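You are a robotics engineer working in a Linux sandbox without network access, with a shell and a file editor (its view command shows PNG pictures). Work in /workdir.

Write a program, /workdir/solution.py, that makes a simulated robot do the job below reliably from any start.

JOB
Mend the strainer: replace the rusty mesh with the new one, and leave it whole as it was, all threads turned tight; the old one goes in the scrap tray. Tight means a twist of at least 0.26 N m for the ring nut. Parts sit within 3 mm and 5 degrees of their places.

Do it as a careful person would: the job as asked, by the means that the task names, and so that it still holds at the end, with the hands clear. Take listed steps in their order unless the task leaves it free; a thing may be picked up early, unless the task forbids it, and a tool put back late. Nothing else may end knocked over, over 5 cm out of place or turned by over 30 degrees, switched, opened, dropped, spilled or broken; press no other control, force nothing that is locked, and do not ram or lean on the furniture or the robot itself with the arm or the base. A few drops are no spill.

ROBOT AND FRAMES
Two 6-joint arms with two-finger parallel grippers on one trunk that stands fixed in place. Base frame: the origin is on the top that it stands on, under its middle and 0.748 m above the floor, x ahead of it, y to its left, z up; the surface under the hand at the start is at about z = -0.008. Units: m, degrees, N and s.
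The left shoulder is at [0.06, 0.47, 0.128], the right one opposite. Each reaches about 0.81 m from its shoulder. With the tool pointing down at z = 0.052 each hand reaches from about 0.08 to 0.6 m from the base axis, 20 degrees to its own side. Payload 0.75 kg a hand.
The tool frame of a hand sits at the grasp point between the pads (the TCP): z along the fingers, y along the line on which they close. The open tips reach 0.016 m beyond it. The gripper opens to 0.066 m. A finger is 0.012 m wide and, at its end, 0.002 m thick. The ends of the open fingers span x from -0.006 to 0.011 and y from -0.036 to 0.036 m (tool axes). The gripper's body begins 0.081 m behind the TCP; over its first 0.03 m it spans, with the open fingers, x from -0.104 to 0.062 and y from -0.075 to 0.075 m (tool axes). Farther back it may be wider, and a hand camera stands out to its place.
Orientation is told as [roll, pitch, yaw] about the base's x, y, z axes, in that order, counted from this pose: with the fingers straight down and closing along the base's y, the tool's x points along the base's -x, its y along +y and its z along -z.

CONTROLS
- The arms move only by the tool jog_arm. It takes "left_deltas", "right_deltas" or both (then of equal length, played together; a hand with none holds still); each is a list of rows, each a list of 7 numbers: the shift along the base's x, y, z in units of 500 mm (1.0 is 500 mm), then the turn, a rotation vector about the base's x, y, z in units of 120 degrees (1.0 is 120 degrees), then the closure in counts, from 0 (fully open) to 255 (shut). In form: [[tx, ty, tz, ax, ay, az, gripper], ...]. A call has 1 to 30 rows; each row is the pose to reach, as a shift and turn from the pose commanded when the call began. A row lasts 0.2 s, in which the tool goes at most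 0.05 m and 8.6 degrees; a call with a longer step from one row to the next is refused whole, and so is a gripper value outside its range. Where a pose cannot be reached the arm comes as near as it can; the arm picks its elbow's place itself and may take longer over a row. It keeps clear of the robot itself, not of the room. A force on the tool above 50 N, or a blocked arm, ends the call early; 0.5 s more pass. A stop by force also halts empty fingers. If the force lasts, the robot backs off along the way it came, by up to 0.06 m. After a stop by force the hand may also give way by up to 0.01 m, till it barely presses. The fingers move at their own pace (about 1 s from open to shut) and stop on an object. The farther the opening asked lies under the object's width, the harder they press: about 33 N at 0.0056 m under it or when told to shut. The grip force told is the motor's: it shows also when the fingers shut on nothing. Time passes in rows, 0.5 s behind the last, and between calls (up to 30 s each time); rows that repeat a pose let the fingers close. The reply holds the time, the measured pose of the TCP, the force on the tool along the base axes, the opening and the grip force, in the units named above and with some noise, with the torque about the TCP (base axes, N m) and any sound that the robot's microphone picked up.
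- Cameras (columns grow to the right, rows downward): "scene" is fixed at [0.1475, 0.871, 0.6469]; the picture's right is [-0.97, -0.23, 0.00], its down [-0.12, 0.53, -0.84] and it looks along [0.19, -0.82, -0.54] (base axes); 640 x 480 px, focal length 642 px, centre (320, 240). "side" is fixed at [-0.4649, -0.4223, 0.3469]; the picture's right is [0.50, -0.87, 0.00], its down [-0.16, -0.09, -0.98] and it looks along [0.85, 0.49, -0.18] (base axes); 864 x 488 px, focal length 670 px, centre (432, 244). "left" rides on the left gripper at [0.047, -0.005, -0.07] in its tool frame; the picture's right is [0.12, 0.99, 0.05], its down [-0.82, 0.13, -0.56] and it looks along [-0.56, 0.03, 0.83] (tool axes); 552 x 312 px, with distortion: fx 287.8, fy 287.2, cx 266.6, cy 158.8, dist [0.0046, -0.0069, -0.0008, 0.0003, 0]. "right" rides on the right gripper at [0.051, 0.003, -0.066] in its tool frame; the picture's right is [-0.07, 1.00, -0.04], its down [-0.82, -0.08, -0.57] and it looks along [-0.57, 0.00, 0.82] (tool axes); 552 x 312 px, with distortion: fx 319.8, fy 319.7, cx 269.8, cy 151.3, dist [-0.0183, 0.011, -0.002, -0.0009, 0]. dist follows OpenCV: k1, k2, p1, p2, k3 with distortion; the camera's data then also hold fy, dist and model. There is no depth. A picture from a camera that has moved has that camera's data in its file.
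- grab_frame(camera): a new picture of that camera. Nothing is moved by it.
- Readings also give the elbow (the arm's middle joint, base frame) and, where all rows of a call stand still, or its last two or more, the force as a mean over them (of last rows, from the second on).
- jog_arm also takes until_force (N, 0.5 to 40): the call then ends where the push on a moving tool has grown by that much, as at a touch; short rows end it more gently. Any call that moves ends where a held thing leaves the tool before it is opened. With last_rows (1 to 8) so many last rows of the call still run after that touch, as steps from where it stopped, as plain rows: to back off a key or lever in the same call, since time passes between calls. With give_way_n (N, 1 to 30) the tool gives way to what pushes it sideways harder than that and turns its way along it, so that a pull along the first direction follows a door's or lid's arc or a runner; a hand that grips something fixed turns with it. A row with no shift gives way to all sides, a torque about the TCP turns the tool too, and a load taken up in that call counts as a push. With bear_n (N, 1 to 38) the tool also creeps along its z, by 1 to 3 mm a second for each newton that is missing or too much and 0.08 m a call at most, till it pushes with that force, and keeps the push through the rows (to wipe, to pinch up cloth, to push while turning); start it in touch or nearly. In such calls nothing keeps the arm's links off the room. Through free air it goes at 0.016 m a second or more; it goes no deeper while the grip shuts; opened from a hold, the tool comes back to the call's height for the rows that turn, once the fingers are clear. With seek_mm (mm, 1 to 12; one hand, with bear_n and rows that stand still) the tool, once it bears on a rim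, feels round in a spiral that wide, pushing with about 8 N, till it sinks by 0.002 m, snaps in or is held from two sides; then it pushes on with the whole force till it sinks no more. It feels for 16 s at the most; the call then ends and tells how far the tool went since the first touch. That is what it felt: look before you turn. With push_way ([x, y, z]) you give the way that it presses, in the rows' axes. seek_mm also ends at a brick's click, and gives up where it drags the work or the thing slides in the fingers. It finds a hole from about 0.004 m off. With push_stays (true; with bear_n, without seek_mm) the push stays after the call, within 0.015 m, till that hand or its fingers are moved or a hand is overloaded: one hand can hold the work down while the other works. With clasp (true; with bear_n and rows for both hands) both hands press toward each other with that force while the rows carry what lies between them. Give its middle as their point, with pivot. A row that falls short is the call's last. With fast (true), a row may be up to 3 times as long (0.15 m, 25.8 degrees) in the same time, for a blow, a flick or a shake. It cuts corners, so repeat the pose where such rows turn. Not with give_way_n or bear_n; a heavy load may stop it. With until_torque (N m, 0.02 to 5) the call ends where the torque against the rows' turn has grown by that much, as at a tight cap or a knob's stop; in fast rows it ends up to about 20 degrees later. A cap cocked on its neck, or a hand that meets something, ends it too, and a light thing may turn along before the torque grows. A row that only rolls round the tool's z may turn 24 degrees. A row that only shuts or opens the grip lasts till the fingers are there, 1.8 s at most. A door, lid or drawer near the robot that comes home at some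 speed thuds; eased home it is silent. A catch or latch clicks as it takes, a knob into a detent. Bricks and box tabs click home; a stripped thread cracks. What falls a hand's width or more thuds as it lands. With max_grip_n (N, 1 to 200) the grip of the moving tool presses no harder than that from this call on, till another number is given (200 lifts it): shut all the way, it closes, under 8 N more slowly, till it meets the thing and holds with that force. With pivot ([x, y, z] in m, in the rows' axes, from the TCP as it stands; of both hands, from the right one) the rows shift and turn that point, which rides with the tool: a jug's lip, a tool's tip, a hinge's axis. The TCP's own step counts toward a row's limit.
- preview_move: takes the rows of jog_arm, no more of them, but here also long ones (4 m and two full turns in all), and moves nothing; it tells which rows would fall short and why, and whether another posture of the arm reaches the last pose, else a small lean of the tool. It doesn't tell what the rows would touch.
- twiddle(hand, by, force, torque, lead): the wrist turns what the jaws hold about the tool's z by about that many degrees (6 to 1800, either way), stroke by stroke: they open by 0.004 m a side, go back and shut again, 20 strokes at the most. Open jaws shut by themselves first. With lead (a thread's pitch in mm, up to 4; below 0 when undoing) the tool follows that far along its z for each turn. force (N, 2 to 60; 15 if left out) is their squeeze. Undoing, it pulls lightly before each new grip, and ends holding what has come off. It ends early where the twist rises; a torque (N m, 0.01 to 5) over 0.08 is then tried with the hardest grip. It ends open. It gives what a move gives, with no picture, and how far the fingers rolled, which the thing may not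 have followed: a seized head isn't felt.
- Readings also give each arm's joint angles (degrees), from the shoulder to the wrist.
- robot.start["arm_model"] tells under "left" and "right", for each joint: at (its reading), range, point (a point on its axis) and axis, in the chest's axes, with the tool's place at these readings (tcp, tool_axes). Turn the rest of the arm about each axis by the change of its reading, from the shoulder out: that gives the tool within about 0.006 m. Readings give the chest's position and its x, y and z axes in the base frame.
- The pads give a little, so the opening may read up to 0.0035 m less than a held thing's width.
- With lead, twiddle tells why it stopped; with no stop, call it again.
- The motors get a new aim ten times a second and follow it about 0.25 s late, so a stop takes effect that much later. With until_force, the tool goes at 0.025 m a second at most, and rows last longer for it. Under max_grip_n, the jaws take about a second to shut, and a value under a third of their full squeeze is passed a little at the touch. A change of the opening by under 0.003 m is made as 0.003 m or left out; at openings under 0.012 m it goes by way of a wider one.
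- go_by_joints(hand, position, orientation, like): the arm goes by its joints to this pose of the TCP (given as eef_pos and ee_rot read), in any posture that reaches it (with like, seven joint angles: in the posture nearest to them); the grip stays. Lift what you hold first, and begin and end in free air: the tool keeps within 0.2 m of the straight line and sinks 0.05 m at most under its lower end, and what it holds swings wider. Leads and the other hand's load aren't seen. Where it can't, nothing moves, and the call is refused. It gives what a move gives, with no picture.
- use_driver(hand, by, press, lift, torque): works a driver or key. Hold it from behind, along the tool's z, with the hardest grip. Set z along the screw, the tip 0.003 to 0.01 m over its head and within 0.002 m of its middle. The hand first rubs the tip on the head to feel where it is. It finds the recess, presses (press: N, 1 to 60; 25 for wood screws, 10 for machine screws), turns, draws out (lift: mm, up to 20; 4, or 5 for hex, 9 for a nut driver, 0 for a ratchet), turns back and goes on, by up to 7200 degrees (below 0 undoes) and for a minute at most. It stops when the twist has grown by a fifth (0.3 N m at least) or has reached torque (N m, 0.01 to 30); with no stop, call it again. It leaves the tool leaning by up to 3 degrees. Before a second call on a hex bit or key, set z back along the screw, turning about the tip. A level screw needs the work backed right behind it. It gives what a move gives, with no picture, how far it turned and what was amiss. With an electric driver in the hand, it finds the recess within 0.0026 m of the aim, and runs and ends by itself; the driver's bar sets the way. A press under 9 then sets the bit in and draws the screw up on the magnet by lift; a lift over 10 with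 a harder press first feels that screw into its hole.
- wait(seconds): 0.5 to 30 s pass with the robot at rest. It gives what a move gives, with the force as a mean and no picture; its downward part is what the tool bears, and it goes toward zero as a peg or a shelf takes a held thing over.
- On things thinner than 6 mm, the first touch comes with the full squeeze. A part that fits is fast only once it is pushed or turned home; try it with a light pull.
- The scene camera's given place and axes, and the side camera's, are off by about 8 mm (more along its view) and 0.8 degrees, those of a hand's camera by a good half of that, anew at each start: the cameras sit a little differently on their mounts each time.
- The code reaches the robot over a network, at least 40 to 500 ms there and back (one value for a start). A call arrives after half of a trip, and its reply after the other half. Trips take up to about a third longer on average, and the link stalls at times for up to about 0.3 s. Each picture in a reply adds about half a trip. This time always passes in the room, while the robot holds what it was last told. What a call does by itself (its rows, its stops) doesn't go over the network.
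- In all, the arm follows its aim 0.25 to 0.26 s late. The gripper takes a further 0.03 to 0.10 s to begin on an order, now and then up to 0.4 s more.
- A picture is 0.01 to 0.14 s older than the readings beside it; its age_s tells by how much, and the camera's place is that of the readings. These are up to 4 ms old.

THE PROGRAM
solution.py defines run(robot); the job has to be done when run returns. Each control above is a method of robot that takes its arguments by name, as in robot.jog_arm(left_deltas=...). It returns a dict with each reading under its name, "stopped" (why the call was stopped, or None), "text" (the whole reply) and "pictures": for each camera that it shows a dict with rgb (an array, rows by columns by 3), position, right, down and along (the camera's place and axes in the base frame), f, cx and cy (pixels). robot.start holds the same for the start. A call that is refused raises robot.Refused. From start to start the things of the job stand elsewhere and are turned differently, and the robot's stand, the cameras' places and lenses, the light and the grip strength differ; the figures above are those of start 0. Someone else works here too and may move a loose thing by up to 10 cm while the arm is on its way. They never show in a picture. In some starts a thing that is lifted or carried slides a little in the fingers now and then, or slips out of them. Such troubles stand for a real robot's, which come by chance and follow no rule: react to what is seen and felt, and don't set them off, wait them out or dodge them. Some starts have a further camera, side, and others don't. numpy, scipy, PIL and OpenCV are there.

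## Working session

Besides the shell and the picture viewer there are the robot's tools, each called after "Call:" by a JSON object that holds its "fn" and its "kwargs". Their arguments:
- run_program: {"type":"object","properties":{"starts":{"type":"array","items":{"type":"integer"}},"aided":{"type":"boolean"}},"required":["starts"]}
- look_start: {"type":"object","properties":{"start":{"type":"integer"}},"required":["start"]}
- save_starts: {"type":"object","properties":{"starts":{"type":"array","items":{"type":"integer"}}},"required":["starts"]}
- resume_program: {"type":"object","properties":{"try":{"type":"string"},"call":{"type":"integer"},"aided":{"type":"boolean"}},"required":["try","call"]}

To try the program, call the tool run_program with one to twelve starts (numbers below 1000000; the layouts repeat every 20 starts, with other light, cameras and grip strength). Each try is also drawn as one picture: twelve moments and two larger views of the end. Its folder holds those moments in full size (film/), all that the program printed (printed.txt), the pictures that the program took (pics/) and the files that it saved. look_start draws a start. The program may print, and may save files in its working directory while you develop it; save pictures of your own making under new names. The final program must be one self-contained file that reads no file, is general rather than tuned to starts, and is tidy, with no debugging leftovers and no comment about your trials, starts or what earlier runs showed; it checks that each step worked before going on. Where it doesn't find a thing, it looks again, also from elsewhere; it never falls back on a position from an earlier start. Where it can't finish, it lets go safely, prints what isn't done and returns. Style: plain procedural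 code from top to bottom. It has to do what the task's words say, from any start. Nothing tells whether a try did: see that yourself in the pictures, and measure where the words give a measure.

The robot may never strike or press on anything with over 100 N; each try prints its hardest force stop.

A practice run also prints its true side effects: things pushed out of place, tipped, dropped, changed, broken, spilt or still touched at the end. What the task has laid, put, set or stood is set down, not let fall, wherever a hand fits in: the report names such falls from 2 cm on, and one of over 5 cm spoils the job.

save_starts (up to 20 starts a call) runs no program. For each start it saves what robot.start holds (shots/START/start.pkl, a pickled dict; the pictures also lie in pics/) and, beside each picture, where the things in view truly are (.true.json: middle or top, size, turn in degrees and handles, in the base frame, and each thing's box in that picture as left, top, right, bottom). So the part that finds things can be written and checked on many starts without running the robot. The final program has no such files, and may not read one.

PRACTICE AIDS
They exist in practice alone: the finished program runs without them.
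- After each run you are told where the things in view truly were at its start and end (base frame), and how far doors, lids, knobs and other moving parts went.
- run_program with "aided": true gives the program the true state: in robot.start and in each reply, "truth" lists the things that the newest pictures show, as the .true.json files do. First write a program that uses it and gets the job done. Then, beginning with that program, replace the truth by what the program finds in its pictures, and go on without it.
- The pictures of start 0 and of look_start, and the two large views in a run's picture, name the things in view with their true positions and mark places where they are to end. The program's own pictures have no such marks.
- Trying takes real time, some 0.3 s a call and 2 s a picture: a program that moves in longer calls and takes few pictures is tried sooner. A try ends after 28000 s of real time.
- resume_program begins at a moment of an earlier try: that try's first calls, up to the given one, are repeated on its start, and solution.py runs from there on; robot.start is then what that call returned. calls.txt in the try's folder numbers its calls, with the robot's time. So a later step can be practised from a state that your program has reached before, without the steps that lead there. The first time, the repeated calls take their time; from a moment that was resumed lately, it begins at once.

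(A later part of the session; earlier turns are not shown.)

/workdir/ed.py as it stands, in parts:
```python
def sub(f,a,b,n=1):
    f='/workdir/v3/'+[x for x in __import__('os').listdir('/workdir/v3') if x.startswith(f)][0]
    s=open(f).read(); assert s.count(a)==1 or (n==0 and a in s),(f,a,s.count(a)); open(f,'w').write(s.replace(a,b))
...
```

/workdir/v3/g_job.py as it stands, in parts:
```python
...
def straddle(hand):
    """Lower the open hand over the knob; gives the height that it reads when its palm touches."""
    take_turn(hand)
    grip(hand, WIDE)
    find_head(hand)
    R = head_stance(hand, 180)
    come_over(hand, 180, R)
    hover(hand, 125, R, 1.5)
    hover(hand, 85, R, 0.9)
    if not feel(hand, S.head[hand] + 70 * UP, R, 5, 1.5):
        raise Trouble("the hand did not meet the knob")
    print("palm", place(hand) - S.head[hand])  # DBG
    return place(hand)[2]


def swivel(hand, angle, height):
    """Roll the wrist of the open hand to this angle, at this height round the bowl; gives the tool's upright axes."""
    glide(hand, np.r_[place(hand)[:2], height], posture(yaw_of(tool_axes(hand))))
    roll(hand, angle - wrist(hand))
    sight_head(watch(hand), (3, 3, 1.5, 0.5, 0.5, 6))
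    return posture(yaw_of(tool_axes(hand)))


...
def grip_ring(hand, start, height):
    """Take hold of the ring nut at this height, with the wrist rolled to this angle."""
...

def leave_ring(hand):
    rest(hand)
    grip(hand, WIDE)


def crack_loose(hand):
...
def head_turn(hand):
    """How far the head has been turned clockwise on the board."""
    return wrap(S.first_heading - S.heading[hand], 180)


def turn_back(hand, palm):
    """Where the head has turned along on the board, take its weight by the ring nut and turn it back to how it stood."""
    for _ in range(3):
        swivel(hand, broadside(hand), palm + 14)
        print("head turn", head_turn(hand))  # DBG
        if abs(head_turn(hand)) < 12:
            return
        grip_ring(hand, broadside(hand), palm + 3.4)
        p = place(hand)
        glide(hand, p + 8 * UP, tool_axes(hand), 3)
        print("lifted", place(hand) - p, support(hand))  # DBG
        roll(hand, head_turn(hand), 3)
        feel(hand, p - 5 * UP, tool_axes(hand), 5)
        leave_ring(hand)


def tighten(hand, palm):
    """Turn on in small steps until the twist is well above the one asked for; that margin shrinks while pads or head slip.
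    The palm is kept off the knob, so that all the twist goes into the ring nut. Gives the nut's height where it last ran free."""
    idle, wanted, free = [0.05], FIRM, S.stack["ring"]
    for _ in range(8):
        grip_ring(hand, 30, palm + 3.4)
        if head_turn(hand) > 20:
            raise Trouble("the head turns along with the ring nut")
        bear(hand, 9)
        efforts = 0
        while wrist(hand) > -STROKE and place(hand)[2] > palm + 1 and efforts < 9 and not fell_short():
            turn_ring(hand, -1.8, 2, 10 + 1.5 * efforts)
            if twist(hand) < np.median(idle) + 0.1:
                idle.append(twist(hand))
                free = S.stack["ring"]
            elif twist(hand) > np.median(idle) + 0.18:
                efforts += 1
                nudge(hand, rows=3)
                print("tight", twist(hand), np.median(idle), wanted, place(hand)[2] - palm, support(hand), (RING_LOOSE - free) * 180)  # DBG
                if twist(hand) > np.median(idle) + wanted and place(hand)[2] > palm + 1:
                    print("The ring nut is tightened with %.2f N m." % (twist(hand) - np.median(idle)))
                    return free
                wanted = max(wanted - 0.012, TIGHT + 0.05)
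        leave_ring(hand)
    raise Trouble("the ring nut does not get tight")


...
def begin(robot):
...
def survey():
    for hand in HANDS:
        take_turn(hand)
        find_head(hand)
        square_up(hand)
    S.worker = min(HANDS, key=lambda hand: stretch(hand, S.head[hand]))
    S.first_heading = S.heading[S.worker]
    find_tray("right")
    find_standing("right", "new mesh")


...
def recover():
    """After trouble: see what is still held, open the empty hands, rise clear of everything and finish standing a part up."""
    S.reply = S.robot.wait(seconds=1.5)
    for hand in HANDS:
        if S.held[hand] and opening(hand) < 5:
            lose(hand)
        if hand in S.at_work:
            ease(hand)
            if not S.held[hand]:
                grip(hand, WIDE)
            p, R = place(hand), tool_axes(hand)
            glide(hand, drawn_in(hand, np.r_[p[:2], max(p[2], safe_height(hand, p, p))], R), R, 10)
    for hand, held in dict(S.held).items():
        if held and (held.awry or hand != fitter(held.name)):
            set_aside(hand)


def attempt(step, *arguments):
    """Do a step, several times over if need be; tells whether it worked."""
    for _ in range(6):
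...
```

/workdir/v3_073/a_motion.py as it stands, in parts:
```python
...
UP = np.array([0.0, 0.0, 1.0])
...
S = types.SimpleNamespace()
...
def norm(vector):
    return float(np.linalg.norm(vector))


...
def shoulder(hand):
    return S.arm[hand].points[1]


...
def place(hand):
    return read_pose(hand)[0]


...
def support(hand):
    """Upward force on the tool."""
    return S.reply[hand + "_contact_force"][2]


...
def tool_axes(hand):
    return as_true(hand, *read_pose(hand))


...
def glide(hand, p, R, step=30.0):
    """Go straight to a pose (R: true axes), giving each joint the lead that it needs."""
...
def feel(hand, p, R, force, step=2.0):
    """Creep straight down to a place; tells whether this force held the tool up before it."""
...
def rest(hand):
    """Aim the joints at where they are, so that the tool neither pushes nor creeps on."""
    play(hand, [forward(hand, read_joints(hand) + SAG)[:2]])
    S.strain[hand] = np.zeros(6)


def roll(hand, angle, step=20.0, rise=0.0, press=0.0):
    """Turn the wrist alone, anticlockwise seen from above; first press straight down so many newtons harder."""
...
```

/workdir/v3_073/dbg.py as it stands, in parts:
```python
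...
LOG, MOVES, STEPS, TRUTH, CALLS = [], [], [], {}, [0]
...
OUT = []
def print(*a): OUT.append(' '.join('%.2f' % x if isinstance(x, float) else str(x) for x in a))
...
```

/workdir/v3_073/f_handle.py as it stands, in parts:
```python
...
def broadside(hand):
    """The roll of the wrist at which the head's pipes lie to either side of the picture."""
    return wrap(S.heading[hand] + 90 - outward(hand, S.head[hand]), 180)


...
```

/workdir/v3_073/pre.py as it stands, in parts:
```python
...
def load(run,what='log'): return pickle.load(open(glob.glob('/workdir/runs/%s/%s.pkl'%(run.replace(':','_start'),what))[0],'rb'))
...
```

```bash
cd /workdir && python3 - <<'E'
import glob,pickle,numpy as np
l=pickle.load(open('runs/048_start238/steps.pkl','rb'))
for x in l:
    s=x['state']; print(x['name'],x['args'],x['reply']['t'],{k:np.round(v) for k,v in s['head'].items()},{k:round(v) for k,v in s['heading'].items()})
L=pickle.load(open('runs/048_start238/log.pkl','rb')); last=None
for i,e in enumerate(L):
    for t in e['truth'] or []:
        if t['name']=='strainer head':
            p=np.array(t['middle'])*1000
            if last is None or np.linalg.norm(p-last)>8: print(i,e['reply']['t'],e['tag'],p,t.get('turn'),{k:v for k,v in t.items() if 'turn' in k or 'yaw' in k})
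            last=p
E
grep -n "Trouble\|!!" runs/048_start238/out.txt | head; ls xp
```

```text
survey () 0.0 {} {}
open_up () 55.2 {'left': array([212.,  47.,   2.]), 'right': array([215.,  52.,  -3.])} {'left': -86, 'right': -86}
draw_plug () 345.3 {'left': array([217.,  56.,   4.]), 'right': array([215.,  52.,  -3.])} {'left': -81, 'right': -86}
free_old_mesh () 384.5 {'left': array([216.,  56.,   3.]), 'right': array([215.,  52.,  -3.])} {'left': -82, 'right': -86}
scrap () 435.9 {'left': array([216.,  56.,   3.]), 'right': array([215.,  52.,  -3.])} {'left': -82, 'right': -86}
fit_part ('right', 'new mesh') 535.5 {'left': array([216.,  56.,   3.]), 'right': array([215.,  52.,  -3.])} {'left': -82, 'right': -86}
fit_part ('left', 'plug') 634.7 {'left': array([216.,  56.,   3.]), 'right': array([218.,  59.,  -1.])} {'left': -82, 'right': -82}
press_plug () 717.7 {'left': array([217.,  56.,   4.]), 'right': array([240.,  66.,  -1.])} {'left': -82, 'right': -82}
clear_hands () 756.4 {'left': array([172., -22.,   4.]), 'right': array([195., -12.,  -1.])} {'left': -82, 'right': -82}
1:Trouble plan {'heads': {8, 4, 6}, 'n': 0, 'take': {'new mesh': True, 'bowl': False}, 'tray': True, 'drop': {np.str_('none')}}
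24:Trouble INJ tray [-50.7  57.6   0. ]
25:Trouble: the old mesh has not been seen in the tray.
27:Trouble INJ new mesh [-22.3  43.7   0. ]
28:Trouble: the new mesh is not where it was.
33:Trouble INJ head [22.   7.4  0. ] fit_part/seat
34:Trouble: the strainer is not where it was.
39:Trouble INJ head [-58.  -13.8   0. ] press_plug
40:Trouble: the strainer is not where it was.
41:Trouble: the strainer is not where it was.
drops.py
fine.py
inject.py
jolt1.py
jolt2.py
jolt3.py
jolt4.py
jolt5.py
jolt_state.py
knob1.py
kon.py
noise.py
prev.py
rescrew.py
seat1.py
seat2.py
seat3.py
seat4.py
seat5.py
seat6.py
seat7.py
seat8.py
seat9.py
tight1.py
tight2.pyTraceback (most recent call last):
  File "<stdin>", line 9, in <module>
KeyError: 'middle'
```

```bash
cd /workdir && cat xp/rescrew.py; python3 - <<'E'
from ed import *
sub('g_','''    print("palm", place(hand) - S.head[hand])  # DBG
''','''    print("palm", place(hand) - S.head[hand])  # DBG
    S.first_place = place(hand) - S.drift
''')
sub('g_','''def leave_ring(hand):
    rest(hand)
''','''def leave_ring(hand):
    """Let go of the ring nut, and note how far all work on it has dragged the head over the board."""
    rest(hand)
    S.drift = (place(hand) - S.first_place) * [1, 1, 0]
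''')
sub('g_','''def turn_back(hand, palm):
    """Where the head has turned along on the board, take its weight by the ring nut and turn it back to how it stood."""
''','''def set_back(hand, palm):
    """Where the head has turned or drifted on the board, take its weight by the ring nut and set it back as it stood."""
''')
sub('g_','''        print("head turn", head_turn(hand))  # DBG
        if abs(head_turn(hand)) < 12:
''','''        print("head turn", head_turn(hand), S.drift)  # DBG
        if abs(head_turn(hand)) < 12 and norm(S.drift) < 33:
''')
sub('g_','''        p = place(hand)
        glide(hand, p + 8 * UP, tool_axes(hand), 3)
        print("lifted", place(hand) - p, support(hand))  # DBG
        roll(hand, head_turn(hand), 3)
        feel(hand, p - 5 * UP, tool_axes(hand), 5)
''','''        p, R = place(hand), tool_axes(hand)
        glide(hand, p + 8 * UP, R, 3)
        print("lifted", place(hand) - p, support(hand))  # DBG
        glide(hand, p - S.drift + 8 * UP, R, 4)
        print("shifted", place(hand) - p + S.drift, support(hand))  # DBG
        S.head[hand] = S.head[hand] - S.drift
        roll(hand, head_turn(hand), 3)
        feel(hand, p - S.drift - 5 * UP, tool_axes(hand), 5)
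''')
s=open('v3/g_job.py').read().replace('turn_back(','set_back('); open('v3/g_job.py','w').write(s)
sub('g_','''    S.first_heading = S.heading[S.worker]
''','''    S.first_heading, S.drift = S.heading[S.worker], np.zeros(3)
''')
E
cat > xp/shift.py <<'E'

def _run(robot):
    begin(robot)
    attempt(survey)
    attempt(unscrew)
    way = (shoulder(S.worker) - S.head[S.worker]) * [1, 1, 0]
    print('Trouble own drift', S.drift)
    S.drift = S.drift + 28 * way / norm(way)
    print('Trouble expect', -28 * way / norm(way))
    attempt(screw)
    print('Trouble end drift', S.drift)
    for o in list(OUT):
        if o.startswith(('lifted', 'shifted', 'head turn', 'The ring')): print('Trouble', o)
    attempt(clear_hands)
E
python3 mk3.py extra=xp/shift.py; grep -n "set_back\|S.drift" v3/*.py
```

```text
_screw=screw
def screw():
    S.first_heading+=25
    _screw()
    S.first_heading-=25
    turn_back(S.worker,floor(S.worker)+76)
v3/g_job.py:23:    S.first_place = place(hand) - S.drift
v3/g_job.py:114:    S.drift = (place(hand) - S.first_place) * [1, 1, 0]
v3/g_job.py:167:def set_back(hand, palm):
v3/g_job.py:171:        print("head turn", head_turn(hand), S.drift)  # DBG
v3/g_job.py:172:        if abs(head_turn(hand)) < 12 and norm(S.drift) < 33:
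v3/g_job.py:178:        glide(hand, p - S.drift + 8 * UP, R, 4)
v3/g_job.py:179:        print("shifted", place(hand) - p + S.drift, support(hand))  # DBG
v3/g_job.py:180:        S.head[hand] = S.head[hand] - S.drift
v3/g_job.py:182:        feel(hand, p - S.drift - 5 * UP, tool_axes(hand), 5)
v3/g_job.py:219:        set_back(hand, palm)
v3/g_job.py:228:    set_back(hand, palm)
v3/g_job.py:254:    S.first_heading, S.drift = S.heading[S.worker], np.zeros(3)
```

Call:
{"fn": "run_program", "kwargs": {"starts": [504,511,508,414,6100,419], "aided": true}}

```text
start 504: the program ran to its end; ended at 521 s after 428 calls; force stops 0; side effects: none; picture: runs/074_start504/film.png
truly, at the start (base frame, m): new mesh middle [0.171, -0.18, 0.028], turned -144.0 degrees; swirl plug middle [0.239, 0.008, 0.104], turned -105.0 degrees; strainer bowl middle [0.239, 0.008, 0.098], turned -105.0 degrees; ring nut middle [0.239, 0.008, 0.057], turned -105.0 degrees; drain knob middle [0.239, 0.008, 0.141], turned -105.0 degrees; rusty mesh middle [0.239, 0.008, 0.074], turned -105.0 degrees; scrap top [0.287, -0.153, 0.004], turned 2.0 degrees; strainer head middle [0.239, 0.008, 0.03], turned -105.0 degrees; strainer board middle [0.302, 0.015, -0.004], turned -96.0 degrees; scrap tray middle [0.287, -0.153, 0.011], turned 2.0 degrees; teal t-shirt middle [0.568, -0.19, 0.024], its own corners (two of the hem, then the upper outer ends) [[0.647, -0.194, -0.006], [0.575, -0.194, -0.007], [0.53, -0.087, -0.007], [0.614, -0.272, -0.007]], the middle of its top edge [0.487, -0.158, -0.003], 20% lying open; strainer leaflet middle [0.616, 0.18, 0.125], turned -93.0 degrees
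truly, at the end (base frame, m): new mesh middle [0.171, -0.179, 0.028], turned -144.0 degrees; swirl plug middle [0.252, -0.022, 0.104], turned -106.0 degrees; strainer bowl middle [0.252, -0.022, 0.098], turned -105.0 degrees; ring nut middle [0.252, -0.021, 0.056], turned -101.0 degrees; drain knob middle [0.252, -0.022, 0.141], turned -105.0 degrees; rusty mesh middle [0.252, -0.022, 0.074], turned -106.0 degrees; scrap top [0.287, -0.152, 0.004], turned 2.0 degrees; scrap tray middle [0.287, -0.152, 0.011], turned 2.0 degrees; strainer head middle [0.252, -0.021, 0.03], turned -106.0 degrees; folded teal t-shirt middle [0.501, -0.468, 0.027], turned 85.0 degrees; folded teal t-shirt middle [0.5, -0.462, 0.006], turned 83.0 degrees; linen tray middle [0.501, -0.465, -0.002], turned 84.0 degrees; strainer board middle [0.302, 0.015, -0.004], turned -96.0 degrees; teal t-shirt middle [0.568, -0.19, 0.024], its own corners (two of the hem, then the upper outer ends) [[0.647, -0.194, -0.006], [0.575, -0.194, -0.007], [0.53, -0.087, -0.007], [0.614, -0.272, -0.007]], the middle of its top edge [0.487, -0.158, -0.003], 20% lying open
Trouble own drift [ 7.6 23.5  0. ]
Trouble expect [ 11.  -25.8  -0. ]
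Trouble end drift [-0.9 -0.4  0. ]
Trouble head turn -21.09 [-2.6 59.9  0. ]
Trouble lifted [-1.7  2.8  2.8] -12.70
Trouble shifted [0.4 3.8 1.1] -6.40
Trouble head turn -19.90 [ 1.4 -0.3  0. ]
Trouble lifted [0.  1.5 2.9] -11.70
Trouble shifted [-0.2  1.1  3. ] -11.30
Trouble head turn -0.88 [ 0.3 -1.2  0. ]
Trouble The ring nut is tightened with 0.49 N m.
Trouble head turn -0.49 [-0.9 -0.4  0. ] steps 4 t 521.0 L 63 M 365

start 511: the program ran to its end; ended at 530 s after 409 calls; force stops 0; side effects: none; picture: runs/074_start511/film.png
truly, at the start (base frame, m): new mesh middle [0.111, -0.169, 0.03], turned 177.0 degrees; swirl plug middle [0.207, -0.016, 0.106], turned -88.0 degrees; strainer bowl middle [0.207, -0.016, 0.1], turned -88.0 degrees; ring nut middle [0.207, -0.016, 0.058], turned -88.0 degrees; drain knob middle [0.207, -0.016, 0.143], turned -88.0 degrees; rusty mesh middle [0.207, -0.016, 0.076], turned -88.0 degrees; scrap top [0.28, -0.202, 0.006], turned 89.0 degrees; strainer head middle [0.207, -0.016, 0.032], turned -88.0 degrees; strainer board middle [0.258, -0.019, -0.002], turned -101.0 degrees; scrap tray middle [0.28, -0.202, 0.013], turned 89.0 degrees; teal t-shirt middle [0.506, -0.245, 0.026], its own corners (two of the hem, then the upper outer ends) [[0.585, -0.256, -0.005], [0.512, -0.25, -0.005], [0.477, -0.139, -0.005], [0.545, -0.331, -0.005]], the middle of its top edge [0.428, -0.207, -0.001], 20% lying open; strainer leaflet middle [0.591, 0.085, 0.127], turned -102.0 degrees; folded teal t-shirt middle [0.416, -0.517, 0.029], turned 80.0 degrees; folded teal t-shirt middle [0.415, -0.511, 0.008], turned 78.0 degrees; linen tray middle [0.416, -0.514, 0.0], turned 79.0 degrees
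truly, at the end (base frame, m): new mesh middle [0.111, -0.171, 0.03], turned 178.0 degrees; swirl plug middle [0.218, 0.011, 0.106], turned -91.0 degrees; strainer bowl middle [0.219, 0.011, 0.1], turned -91.0 degrees; ring nut middle [0.218, 0.01, 0.058], turned -56.0 degrees; drain knob middle [0.219, 0.011, 0.143], turned -91.0 degrees; rusty mesh middle [0.218, 0.011, 0.076], turned -91.0 degrees; scrap top [0.28, -0.204, 0.006], turned 89.0 degrees; scrap tray middle [0.28, -0.204, 0.013], turned 89.0 degrees; folded teal t-shirt middle [0.416, -0.517, 0.029], turned 80.0 degrees; folded teal t-shirt middle [0.415, -0.511, 0.008], turned 78.0 degrees; linen tray middle [0.416, -0.514, 0.0], turned 79.0 degrees; teal t-shirt middle [0.506, -0.245, 0.026], its own corners (two of the hem, then the upper outer ends) [[0.585, -0.256, -0.005], [0.512, -0.25, -0.005], [0.477, -0.139, -0.005], [0.545, -0.331, -0.005]], the middle of its top edge [0.428, -0.207, -0.001], 20% lying open; strainer head middle [0.218, 0.01, 0.032], turned -91.0 degrees; strainer board middle [0.257, -0.021, -0.002], turned -101.0 degrees
Trouble own drift [-1.4 -7.3  0. ]
Trouble expect [ 8.6 26.6 -0. ]
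Trouble end drift [ 1.2 -0.5  0. ]
Trouble head turn 6.88 [ -7.6 -39.9   0. ]
Trouble lifted [-0.5 -2.2  1.3] -9.30
Trouble shifted [ 0.5 -2.6  1.1] -1.10
Trouble head turn 1.78 [2.4 0.4 0. ]
Trouble The ring nut is tightened with 0.37 N m.
Trouble head turn 3.02 [ 1.2 -0.5  0. ] steps 4 t 529.9 L 59 M 350

start 508: the program ran to its end; ended at 653 s after 546 calls; force stops 0; side effects: none; picture: runs/074_start508/film.png
truly, at the start (base frame, m): new mesh middle [0.106, -0.172, 0.03], turned 66.0 degrees; swirl plug middle [0.171, -0.037, 0.107], turned -83.0 degrees; strainer bowl middle [0.171, -0.037, 0.1], turned -83.0 degrees; ring nut middle [0.171, -0.037, 0.059], turned -83.0 degrees; drain knob middle [0.171, -0.037, 0.144], turned -83.0 degrees; rusty mesh middle [0.171, -0.037, 0.076], turned -83.0 degrees; scrap top [0.24, -0.212, 0.007], turned -80.0 degrees; folded teal t-shirt middle [0.536, -0.446, 0.03], turned 97.0 degrees; folded teal t-shirt middle [0.534, -0.441, 0.009], turned 96.0 degrees; linen tray middle [0.536, -0.443, 0.001], turned 96.0 degrees; strainer leaflet middle [0.511, 0.221, 0.127], turned -88.0 degrees; scrap tray middle [0.24, -0.212, 0.014], turned -80.0 degrees; teal t-shirt middle [0.541, -0.16, 0.027], its own corners (two of the hem, then the upper outer ends) [[0.619, -0.147, -0.004], [0.548, -0.163, -0.004], [0.481, -0.068, -0.004], [0.604, -0.231, -0.004]], the middle of its top edge [0.455, -0.147, 0.0], 20% lying open
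truly, at the end (base frame, m): new mesh middle [0.106, -0.173, 0.03], turned 66.0 degrees; swirl plug middle [0.178, -0.01, 0.107], turned -87.0 degrees; strainer bowl middle [0.178, -0.01, 0.1], turned -90.0 degrees; ring nut middle [0.178, -0.01, 0.059], turned -53.0 degrees; drain knob middle [0.178, -0.01, 0.144], turned -90.0 degrees; rusty mesh middle [0.178, -0.01, 0.076], turned -87.0 degrees; scrap top [0.24, -0.213, 0.007], turned -80.0 degrees; scrap tray middle [0.24, -0.213, 0.014], turned -80.0 degrees; strainer leaflet middle [0.511, 0.221, 0.127], turned -88.0 degrees; strainer head middle [0.178, -0.01, 0.033], turned -87.0 degrees; strainer board middle [0.236, -0.02, -0.001], turned -83.0 degrees; folded teal t-shirt middle [0.536, -0.446, 0.03], turned 97.0 degrees; folded teal t-shirt middle [0.534, -0.441, 0.009], turned 96.0 degrees; linen tray middle [0.536, -0.443, 0.001], turned 96.0 degrees; teal t-shirt middle [0.541, -0.16, 0.027], its own corners (two of the hem, then the upper outer ends) [[0.619, -0.147, -0.004], [0.548, -0.163, -0.004], [0.481, -0.068, -0.004], [0.604, -0.231, -0.004]], the middle of its top edge [0.455, -0.147, 0.0], 20% lying open
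Trouble own drift [-1.3 -2.6  0. ]
Trouble expect [ 6.7 27.2 -0. ]
Trouble end drift [-0.1 -2.8  0. ]
Trouble head turn 4.99 [ -5.3 -33.5   0. ]
Trouble lifted [-0.9 -3.   1.1] -9.30
Trouble shifted [-0.8 -2.7  0.7] -1.10
Trouble head turn 3.85 [ 0.1 -1.9  0. ]
Trouble The ring nut is tightened with 0.60 N m.
Trouble head turn 4.78 [-0.1 -2.8  0. ] steps 4 t 652.9 L 96 M 450

start 414: the program ran to its end; ended at 571 s after 415 calls; force stops 0; side effects: none; picture: runs/074_start414/film.png
truly, at the start (base frame, m): new mesh middle [0.189, -0.121, 0.029], turned -48.0 degrees; swirl plug middle [0.288, -0.043, 0.105], turned -100.0 degrees; strainer bowl middle [0.288, -0.043, 0.099], turned -100.0 degrees; ring nut middle [0.288, -0.043, 0.058], turned -100.0 degrees; drain knob middle [0.288, -0.043, 0.143], turned -100.0 degrees; rusty mesh middle [0.288, -0.043, 0.075], turned -100.0 degrees; scrap top [0.384, -0.211, 0.005], turned 159.0 degrees; strainer head middle [0.288, -0.043, 0.031], turned -100.0 degrees; scrap tray middle [0.384, -0.211, 0.012], turned 159.0 degrees; strainer board middle [0.343, -0.019, -0.003], turned -93.0 degrees; teal t-shirt middle [0.619, -0.209, 0.025], its own corners (two of the hem, then the upper outer ends) [[0.698, -0.209, -0.005], [0.626, -0.213, -0.005], [0.576, -0.108, -0.006], [0.669, -0.289, -0.006]], the middle of its top edge [0.537, -0.182, -0.002], 20% lying open; strainer leaflet middle [0.657, 0.209, 0.126], turned -94.0 degrees
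truly, at the end (base frame, m): new mesh middle [0.188, -0.122, 0.029], turned -48.0 degrees; swirl plug middle [0.304, -0.017, 0.105], turned -99.0 degrees; strainer bowl middle [0.303, -0.017, 0.099], turned -99.0 degrees; ring nut middle [0.303, -0.017, 0.058], turned -64.0 degrees; drain knob middle [0.303, -0.017, 0.143], turned -99.0 degrees; rusty mesh middle [0.304, -0.017, 0.075], turned -99.0 degrees; scrap top [0.383, -0.211, 0.005], turned 159.0 degrees; scrap tray middle [0.383, -0.211, 0.012], turned 159.0 degrees; strainer head middle [0.303, -0.017, 0.031], turned -99.0 degrees; strainer board middle [0.342, -0.02, -0.003], turned -93.0 degrees
Trouble own drift [-9.2 -8.6  0. ]
Trouble expect [13.  24.8 -0. ]
Trouble end drift [-1.3  0.3  0. ]
Trouble head turn -5.27 [-26.5 -35.5   0. ]
Trouble lifted [-1.4 -2.   1.7] -9.70
Trouble shifted [-1.8 -1.5  0.6] 0.00
Trouble head turn -18.75 [ 2.1 -1.1  0. ]
Trouble lifted [-1.  -2.   2.4] -12.30
Trouble shifted [-1.4 -1.6  4.9] -12.80
Trouble head turn -1.14 [-0.4 -0.1  0. ]
Trouble The ring nut is tightened with 0.46 N m.
Trouble head turn -0.81 [-1.3  0.3  0. ] steps 4 t 570.9 L 62 M 353

start 6100: the program ran to its end; ended at 483 s after 394 calls; force stops 0; side effects: none; picture: runs/074_start6100/film.png
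truly, at the start (base frame, m): new mesh middle [0.179, -0.057, 0.028], turned 170.0 degrees; swirl plug middle [0.251, 0.028, 0.104], turned -91.0 degrees; strainer bowl middle [0.251, 0.028, 0.098], turned -91.0 degrees; ring nut middle [0.251, 0.028, 0.057], turned -91.0 degrees; drain knob middle [0.251, 0.028, 0.142], turned -91.0 degrees; rusty mesh middle [0.251, 0.028, 0.074], turned -91.0 degrees; scrap top [0.351, -0.157, 0.004], turned 83.0 degrees; scrap tray middle [0.351, -0.157, 0.011], turned 83.0 degrees; strainer head middle [0.251, 0.028, 0.03], turned -91.0 degrees; strainer board middle [0.312, 0.033, -0.004], turned -95.0 degrees; teal t-shirt middle [0.581, -0.167, 0.024], its own corners (two of the hem, then the upper outer ends) [[0.66, -0.171, -0.006], [0.587, -0.172, -0.006], [0.541, -0.065, -0.007], [0.628, -0.249, -0.007]], the middle of its top edge [0.499, -0.137, -0.003], 20% lying open; folded teal t-shirt middle [0.517, -0.446, 0.028], turned 85.0 degrees; strainer leaflet middle [0.627, 0.222, 0.125], turned -100.0 degrees; folded teal t-shirt middle [0.516, -0.441, 0.006], turned 84.0 degrees
truly, at the end (base frame, m): new mesh middle [0.179, -0.057, 0.028], turned 170.0 degrees; swirl plug middle [0.266, 0.006, 0.104], turned -95.0 degrees; strainer bowl middle [0.265, 0.006, 0.098], turned -96.0 degrees; ring nut middle [0.265, 0.006, 0.057], turned -61.0 degrees; drain knob middle [0.265, 0.006, 0.142], turned -96.0 degrees; rusty mesh middle [0.266, 0.006, 0.074], turned -95.0 degrees; scrap top [0.351, -0.157, 0.004], turned 83.0 degrees; scrap tray middle [0.351, -0.157, 0.011], turned 83.0 degrees; strainer head middle [0.265, 0.006, 0.03], turned -96.0 degrees; folded teal t-shirt middle [0.517, -0.446, 0.028], turned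 85.0 degrees; strainer board middle [0.312, 0.034, -0.004], turned -96.0 degrees; folded teal t-shirt middle [0.516, -0.441, 0.006], turned 84.0 degrees; linen tray middle [0.517, -0.443, -0.002], turned 85.0 degrees
Trouble own drift [2.4 7.6 0. ]
Trouble expect [ 11.9 -25.3  -0. ]
Trouble end drift [1.8 2.8 0. ]
Trouble head turn -2.44 [-10.7  36.4   0. ]
Trouble lifted [-1.5  2.3  1.6] -8.40
Trouble shifted [-0.6  1.9  1.1] -0.90
Trouble head turn 1.05 [0.5 0.6 0. ]
Trouble The ring nut is tightened with 0.46 N m.
Trouble head turn 3.90 [1.8 2.8 0. ] steps 4 t 482.8 L 57 M 337

start 419: the program ran to its end; ended at 665 s after 527 calls; force stops 0; side effects: none; picture: runs/074_start419/film.png
truly, at the start (base frame, m): new mesh middle [0.203, -0.164, 0.027], turned -163.0 degrees; swirl plug middle [0.264, -0.016, 0.103], turned -88.0 degrees; strainer bowl middle [0.264, -0.016, 0.097], turned -88.0 degrees; ring nut middle [0.264, -0.016, 0.056], turned -88.0 degrees; drain knob middle [0.264, -0.016, 0.141], turned -88.0 degrees; rusty mesh middle [0.264, -0.016, 0.073], turned -88.0 degrees; scrap top [0.35, -0.191, 0.003], turned -114.0 degrees; strainer head middle [0.264, -0.016, 0.029], turned -88.0 degrees; scrap tray middle [0.35, -0.191, 0.01], turned -114.0 degrees; strainer board middle [0.313, -0.029, -0.005], turned -96.0 degrees; teal t-shirt middle [0.581, -0.232, 0.023], its own corners (two of the hem, then the upper outer ends) [[0.66, -0.236, -0.007], [0.587, -0.237, -0.007], [0.542, -0.129, -0.008], [0.627, -0.315, -0.008]], the middle of its top edge [0.499, -0.201, -0.004], 20% lying open; strainer leaflet middle [0.624, 0.149, 0.124], turned -92.0 degrees
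truly, at the end (base frame, m): new mesh middle [0.203, -0.164, 0.027], turned -163.0 degrees; swirl plug middle [0.275, 0.014, 0.103], turned -91.0 degrees; strainer bowl middle [0.275, 0.014, 0.097], turned -91.0 degrees; ring nut middle [0.275, 0.014, 0.056], turned -63.0 degrees; drain knob middle [0.275, 0.014, 0.141], turned -91.0 degrees; rusty mesh middle [0.275, 0.014, 0.073], turned -91.0 degrees; scrap top [0.35, -0.192, 0.003], turned -114.0 degrees; scrap tray middle [0.35, -0.192, 0.01], turned -114.0 degrees; strainer head middle [0.275, 0.014, 0.029], turned -91.0 degrees; strainer board middle [0.313, -0.029, -0.005], turned -96.0 degrees; folded teal t-shirt middle [0.514, -0.511, 0.027], turned 85.0 degrees; folded teal t-shirt middle [0.513, -0.505, 0.005], turned 83.0 degrees; linen tray middle [0.515, -0.508, -0.003], turned 84.0 degrees; teal t-shirt middle [0.581, -0.232, 0.023], its own corners (two of the hem, then the upper outer ends) [[0.66, -0.236, -0.007], [0.587, -0.237, -0.007], [0.542, -0.129, -0.008], [0.627, -0.315, -0.008]], the middle of its top edge [0.499, -0.201, -0.004], 20% lying open
Trouble own drift [-8.9 -7.9  0. ]
Trouble expect [11.7 25.4 -0. ]
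Trouble end drift [-2.5  1.3  0. ]
Trouble head turn 0.19 [-22.4 -39.4   0. ]
Trouble lifted [-2.5 -2.8  1.5] -9.90
Trouble shifted [-1.5 -1.4  1.3] -1.00
Trouble head turn -16.11 [ 0.1 -0.9  0. ]
Trouble lifted [-1.  -1.9  5.3] -11.70
Trouble shifted [-0.5 -1.7  6.3] -12.60
Trouble head turn -0.69 [1.4 0.9 0. ]
Trouble The ring nut is tightened with 0.56 N m.
Trouble head turn 2.99 [-2.5  1.3  0. ] steps 4 t 664.5 L 71 M 456
```

```bash
cd /workdir && python3 - <<'E'
s=open('v3/g_job.py').read()
a=s.index('def set_back('); b=s.index('def tighten(')
s=s[:a]+'''def set_back(hand, palm):
    """Where the head has drifted or turned on the board, take its weight by the ring nut and set it back as it stood."""
    for _ in range(4):
        swivel(hand, broadside(hand), palm + 14)
        print("head turn", head_turn(hand), S.drift)  # DBG
        if norm(S.drift) > 33:
            shift, angle = -S.drift, 0.0
        elif abs(head_turn(hand)) > 12:
            shift, angle = np.zeros(3), head_turn(hand)
        else:
            return
        grip_ring(hand, broadside(hand), palm + 3.4)
        p, S.head[hand] = place(hand) + shift, S.head[hand] + shift
        glide(hand, p + 8 * UP, tool_axes(hand), 3)
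        print("lifted", place(hand) - p, support(hand))  # DBG
        roll(hand, angle, 3)
        feel(hand, p - 5 * UP, tool_axes(hand), 5)
        leave_ring(hand)


'''+s[b:]
open('v3/g_job.py','w').write(s)
import pickle
L=pickle.load(open('runs/074_start504/log.pkl','rb')); print(L[-1]['truth'][:2])
E
cat > xp/shift.py <<'E'

_tighten = tighten
def tighten(hand, palm):
    r = _tighten(hand, palm)
    way = (shoulder(S.worker) - S.head[S.worker]) * [1, 1, 0]
    S.first_place = S.first_place - 33 * way / norm(way)
    print('Trouble expect', -33 * way / norm(way), 'L', len(LOG))
    return r
def _run(robot):
    begin(robot)
    attempt(survey)
    attempt(unscrew)
    attempt(screw)
    for o in list(OUT):
        if o.startswith(('lifted', 'shifted', 'head turn', 'The ring')): print('Trouble', o)
    attempt(clear_hands)
E
python3 mk3.py extra=xp/shift.py
```

```text
[{'name': 'new mesh', 'centre': [0.171, -0.179, 0.028], 'size': [0.025, 0.025, 0.055], 'yaw': -144.0, 'tilt': 0, 'foot_top_z': [0.0, 0.055]}, {'name': 'swirl plug', 'centre': [0.252, -0.022, 0.104], 'size': [0.029, 0.029, 0.022], 'yaw': -106.0, 'tilt': 0, 'foot_top_z': [0.093, 0.115]}]
```

Call:
{"fn": "run_program", "kwargs": {"starts": [504,414,419,501], "aided": true}}

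```text
start 504: the program ran to its end; ended at 733 s after 602 calls; force stops 0; side effects: none; picture: runs/075_start504/film.png
truly, at the start (base frame, m): new mesh middle [0.171, -0.18, 0.028], turned -144.0 degrees; swirl plug middle [0.239, 0.008, 0.104], turned -105.0 degrees; strainer bowl middle [0.239, 0.008, 0.098], turned -105.0 degrees; ring nut middle [0.239, 0.008, 0.057], turned -105.0 degrees; drain knob middle [0.239, 0.008, 0.141], turned -105.0 degrees; rusty mesh middle [0.239, 0.008, 0.074], turned -105.0 degrees; scrap top [0.287, -0.153, 0.004], turned 2.0 degrees; strainer head middle [0.239, 0.008, 0.03], turned -105.0 degrees; strainer board middle [0.302, 0.015, -0.004], turned -96.0 degrees; scrap tray middle [0.287, -0.153, 0.011], turned 2.0 degrees; teal t-shirt middle [0.568, -0.19, 0.024], its own corners (two of the hem, then the upper outer ends) [[0.647, -0.194, -0.006], [0.575, -0.194, -0.007], [0.53, -0.087, -0.007], [0.614, -0.272, -0.007]], the middle of its top edge [0.487, -0.158, -0.003], 20% lying open; strainer leaflet middle [0.616, 0.18, 0.125], turned -93.0 degrees
truly, at the end (base frame, m): new mesh middle [0.171, -0.179, 0.028], turned -144.0 degrees; swirl plug middle [0.259, -0.024, 0.104], turned -108.0 degrees; strainer bowl middle [0.258, -0.025, 0.098], turned -108.0 degrees; ring nut middle [0.259, -0.024, 0.057], turned -81.0 degrees; drain knob middle [0.258, -0.025, 0.141], turned -108.0 degrees; rusty mesh middle [0.259, -0.024, 0.074], turned -108.0 degrees; scrap top [0.287, -0.151, 0.004], turned 2.0 degrees; scrap tray middle [0.287, -0.151, 0.011], turned 2.0 degrees; strainer head middle [0.259, -0.024, 0.03], turned -108.0 degrees; folded teal t-shirt middle [0.501, -0.468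, 0.027], turned 85.0 degrees; folded teal t-shirt middle [0.5, -0.462, 0.006], turned 83.0 degrees; linen tray middle [0.501, -0.465, -0.002], turned 84.0 degrees; strainer board middle [0.302, 0.016, -0.004], turned -96.0 degrees; teal t-shirt middle [0.568, -0.19, 0.024], its own corners (two of the hem, then the upper outer ends) [[0.647, -0.194, -0.006], [0.575, -0.194, -0.007], [0.53, -0.087, -0.007], [0.614, -0.272, -0.007]], the middle of its top edge [0.487, -0.158, -0.003], 20% lying open
Trouble expect [ 12.6 -30.5  -0. ] L 49
Trouble: the left arm was stopped: stopped in row 2 (left hand): the held thing left the tool; the commanded pose is now the measured one.
Trouble: a pose is out of reach.
Trouble: a pose is out of reach.
Trouble: a pose is out of reach.
Trouble: a pose is out of reach.
Trouble: a pose is out of reach.
Trouble head turn -9.56 [ 2.3 20.4  0. ]
Trouble The ring nut is tightened with 0.45 N m.
Trouble head turn -8.76 [-10.2  52.8   0. ]
Trouble lifted [-0.   3.   0.9] 0.00
Trouble head turn 1.37 [-10.2  52.8   0. ]
Trouble head turn 1.43 [-10.2  52.8   0. ]
Trouble head turn 1.62 [-10.2  52.8   0. ]
Trouble head turn 1.75 [-10.2  52.8   0. ]
Trouble head turn 1.65 [-10.2  52.8   0. ] steps 4 t 733.1 L 104 M 492

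start 414: the program ran to its end; ended at 949 s after 727 calls; force stops 0; side effects: wf head was pushed out of place; picture: runs/075_start414/film.png
truly, at the start (base frame, m): new mesh middle [0.189, -0.121, 0.029], turned -48.0 degrees; swirl plug middle [0.288, -0.043, 0.105], turned -100.0 degrees; strainer bowl middle [0.288, -0.043, 0.099], turned -100.0 degrees; ring nut middle [0.288, -0.043, 0.058], turned -100.0 degrees; drain knob middle [0.288, -0.043, 0.143], turned -100.0 degrees; rusty mesh middle [0.288, -0.043, 0.075], turned -100.0 degrees; scrap top [0.384, -0.211, 0.005], turned 159.0 degrees; strainer head middle [0.288, -0.043, 0.031], turned -100.0 degrees; scrap tray middle [0.384, -0.211, 0.012], turned 159.0 degrees; strainer board middle [0.343, -0.019, -0.003], turned -93.0 degrees; teal t-shirt middle [0.619, -0.209, 0.025], its own corners (two of the hem, then the upper outer ends) [[0.698, -0.209, -0.005], [0.626, -0.213, -0.005], [0.576, -0.108, -0.006], [0.669, -0.289, -0.006]], the middle of its top edge [0.537, -0.182, -0.002], 20% lying open; strainer leaflet middle [0.657, 0.209, 0.126], turned -94.0 degrees
truly, at the end (base frame, m): new mesh middle [0.187, -0.123, 0.029], turned -48.0 degrees; swirl plug middle [0.316, 0.007, 0.105], turned -90.0 degrees; strainer bowl middle [0.317, 0.007, 0.099], turned -82.0 degrees; ring nut middle [0.317, 0.008, 0.058], turned -50.0 degrees; drain knob middle [0.317, 0.007, 0.143], turned -65.0 degrees; rusty mesh middle [0.316, 0.007, 0.075], turned -90.0 degrees; scrap top [0.382, -0.213, 0.005], turned 159.0 degrees; scrap tray middle [0.382, -0.213, 0.012], turned 159.0 degrees; strainer head middle [0.317, 0.008, 0.031], turned -90.0 degrees; strainer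 board middle [0.341, -0.021, -0.003], turned -93.0 degrees
Trouble expect [15.3 29.2 -0. ] L 59
Trouble: the ring nut sticks.
Trouble expect [15.2 29.3 -0. ] L 82
Trouble expect [15.5 29.2 -0. ] L 109
Trouble head turn -1.60 [-9.5 -9.3  0. ]
Trouble The ring nut is tightened with 0.41 N m.
Trouble head turn -1.92 [-9.5 -9.3  0. ]
Trouble The ring nut is tightened with 0.56 N m.
Trouble head turn -1.22 [-27.5 -40.6   0. ]
Trouble lifted [-1.6 -2.3  0.3] 0.70
Trouble head turn -9.18 [-1.7 -1.   0. ]
Trouble The ring nut is tightened with 0.58 N m.
Trouble head turn -7.93 [-16.7 -30.2   0. ]
Trouble lifted [-1.4 -1.9  0. ] -0.20
Trouble head turn -9.89 [1.1 0.1 0. ] steps 4 t 948.7 L 113 M 613

start 419: the program ran to its end; ended at 516 s after 382 calls; force stops 0; side effects: none; picture: runs/075_start419/film.png
truly, at the start (base frame, m): new mesh middle [0.203, -0.164, 0.027], turned -163.0 degrees; swirl plug middle [0.264, -0.016, 0.103], turned -88.0 degrees; strainer bowl middle [0.264, -0.016, 0.097], turned -88.0 degrees; ring nut middle [0.264, -0.016, 0.056], turned -88.0 degrees; drain knob middle [0.264, -0.016, 0.141], turned -88.0 degrees; rusty mesh middle [0.264, -0.016, 0.073], turned -88.0 degrees; scrap top [0.35, -0.191, 0.003], turned -114.0 degrees; strainer head middle [0.264, -0.016, 0.029], turned -88.0 degrees; scrap tray middle [0.35, -0.191, 0.01], turned -114.0 degrees; strainer board middle [0.313, -0.029, -0.005], turned -96.0 degrees; teal t-shirt middle [0.581, -0.232, 0.023], its own corners (two of the hem, then the upper outer ends) [[0.66, -0.236, -0.007], [0.587, -0.237, -0.007], [0.542, -0.129, -0.008], [0.627, -0.315, -0.008]], the middle of its top edge [0.499, -0.201, -0.004], 20% lying open; strainer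 leaflet middle [0.624, 0.149, 0.124], turned -92.0 degrees
truly, at the end (base frame, m): new mesh middle [0.203, -0.164, 0.027], turned -163.0 degrees; swirl plug middle [0.282, 0.017, 0.103], turned -85.0 degrees; strainer bowl middle [0.282, 0.016, 0.097], turned -85.0 degrees; ring nut middle [0.282, 0.017, 0.056], turned -53.0 degrees; drain knob middle [0.282, 0.016, 0.141], turned -85.0 degrees; rusty mesh middle [0.282, 0.017, 0.073], turned -85.0 degrees; scrap top [0.35, -0.192, 0.003], turned -114.0 degrees; scrap tray middle [0.35, -0.192, 0.01], turned -114.0 degrees; strainer head middle [0.282, 0.017, 0.029], turned -85.0 degrees; strainer board middle [0.313, -0.029, -0.005], turned -96.0 degrees; folded teal t-shirt middle [0.514, -0.511, 0.027], turned 85.0 degrees; folded teal t-shirt middle [0.513, -0.505, 0.005], turned 83.0 degrees; linen tray middle [0.515, -0.508, -0.003], turned 84.0 degrees; teal t-shirt middle [0.581, -0.232, 0.023], its own corners (two of the hem, then the upper outer ends) [[0.66, -0.236, -0.007], [0.587, -0.237, -0.007], [0.542, -0.129, -0.008], [0.627, -0.315, -0.008]], the middle of its top edge [0.499, -0.201, -0.004], 20% lying open
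Trouble expect [13.7 30.  -0. ] L 48
Trouble head turn -3.43 [-14.3 -12.1   0. ]
Trouble The ring nut is tightened with 0.60 N m.
Trouble head turn -1.98 [-29.4 -43.4   0. ]
Trouble lifted [-3.  -2.4  0.6] -1.80
Trouble head turn -2.70 [1.  0.9 0. ] steps 4 t 516.1 L 52 M 330

start 501: the program ran to its end; ended at 512 s after 399 calls; force stops 0; side effects: none; picture: runs/075_start501/film.png
truly, at the start (base frame, m): new mesh middle [0.253, -0.095, 0.035], turned 156.0 degrees; swirl plug middle [0.211, 0.106, 0.112], turned -94.0 degrees; strainer bowl middle [0.211, 0.106, 0.105], turned -94.0 degrees; ring nut middle [0.211, 0.106, 0.064], turned -94.0 degrees; drain knob middle [0.211, 0.106, 0.149], turned -94.0 degrees; rusty mesh middle [0.211, 0.106, 0.081], turned -94.0 degrees; scrap top [0.361, -0.063, 0.012], turned 101.0 degrees; strainer head middle [0.211, 0.106, 0.038], turned -94.0 degrees; strainer board middle [0.282, 0.099, 0.004], turned -79.0 degrees; strainer leaflet middle [0.529, 0.331, 0.132], turned -85.0 degrees; scrap tray middle [0.361, -0.063, 0.019], turned 101.0 degrees
truly, at the end (base frame, m): new mesh middle [0.253, -0.094, 0.035], turned 156.0 degrees; swirl plug middle [0.227, 0.072, 0.112], turned -95.0 degrees; strainer bowl middle [0.227, 0.073, 0.105], turned -95.0 degrees; ring nut middle [0.227, 0.072, 0.064], turned -60.0 degrees; drain knob middle [0.227, 0.073, 0.149], turned -95.0 degrees; rusty mesh middle [0.227, 0.072, 0.081], turned -95.0 degrees; scrap top [0.36, -0.062, 0.012], turned 101.0 degrees; strainer head middle [0.227, 0.072, 0.038], turned -95.0 degrees; strainer board middle [0.282, 0.1, 0.004], turned -79.0 degrees; strainer leaflet middle [0.529, 0.331, 0.132],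 turned -85.0 degrees; scrap tray middle [0.36, -0.062, 0.019], turned 101.0 degrees
Trouble expect [ 12.5 -30.5  -0. ] L 56
Trouble head turn 0.42 [-4.5 10.   0. ]
Trouble The ring nut is tightened with 0.38 N m.
Trouble head turn 1.14 [-18.3  42.6   0. ]
Trouble lifted [-1.4  2.5  0.6] -0.80
Trouble head turn 1.27 [ 2.1 -1.2  0. ] steps 4 t 512.0 L 60 M 339
```

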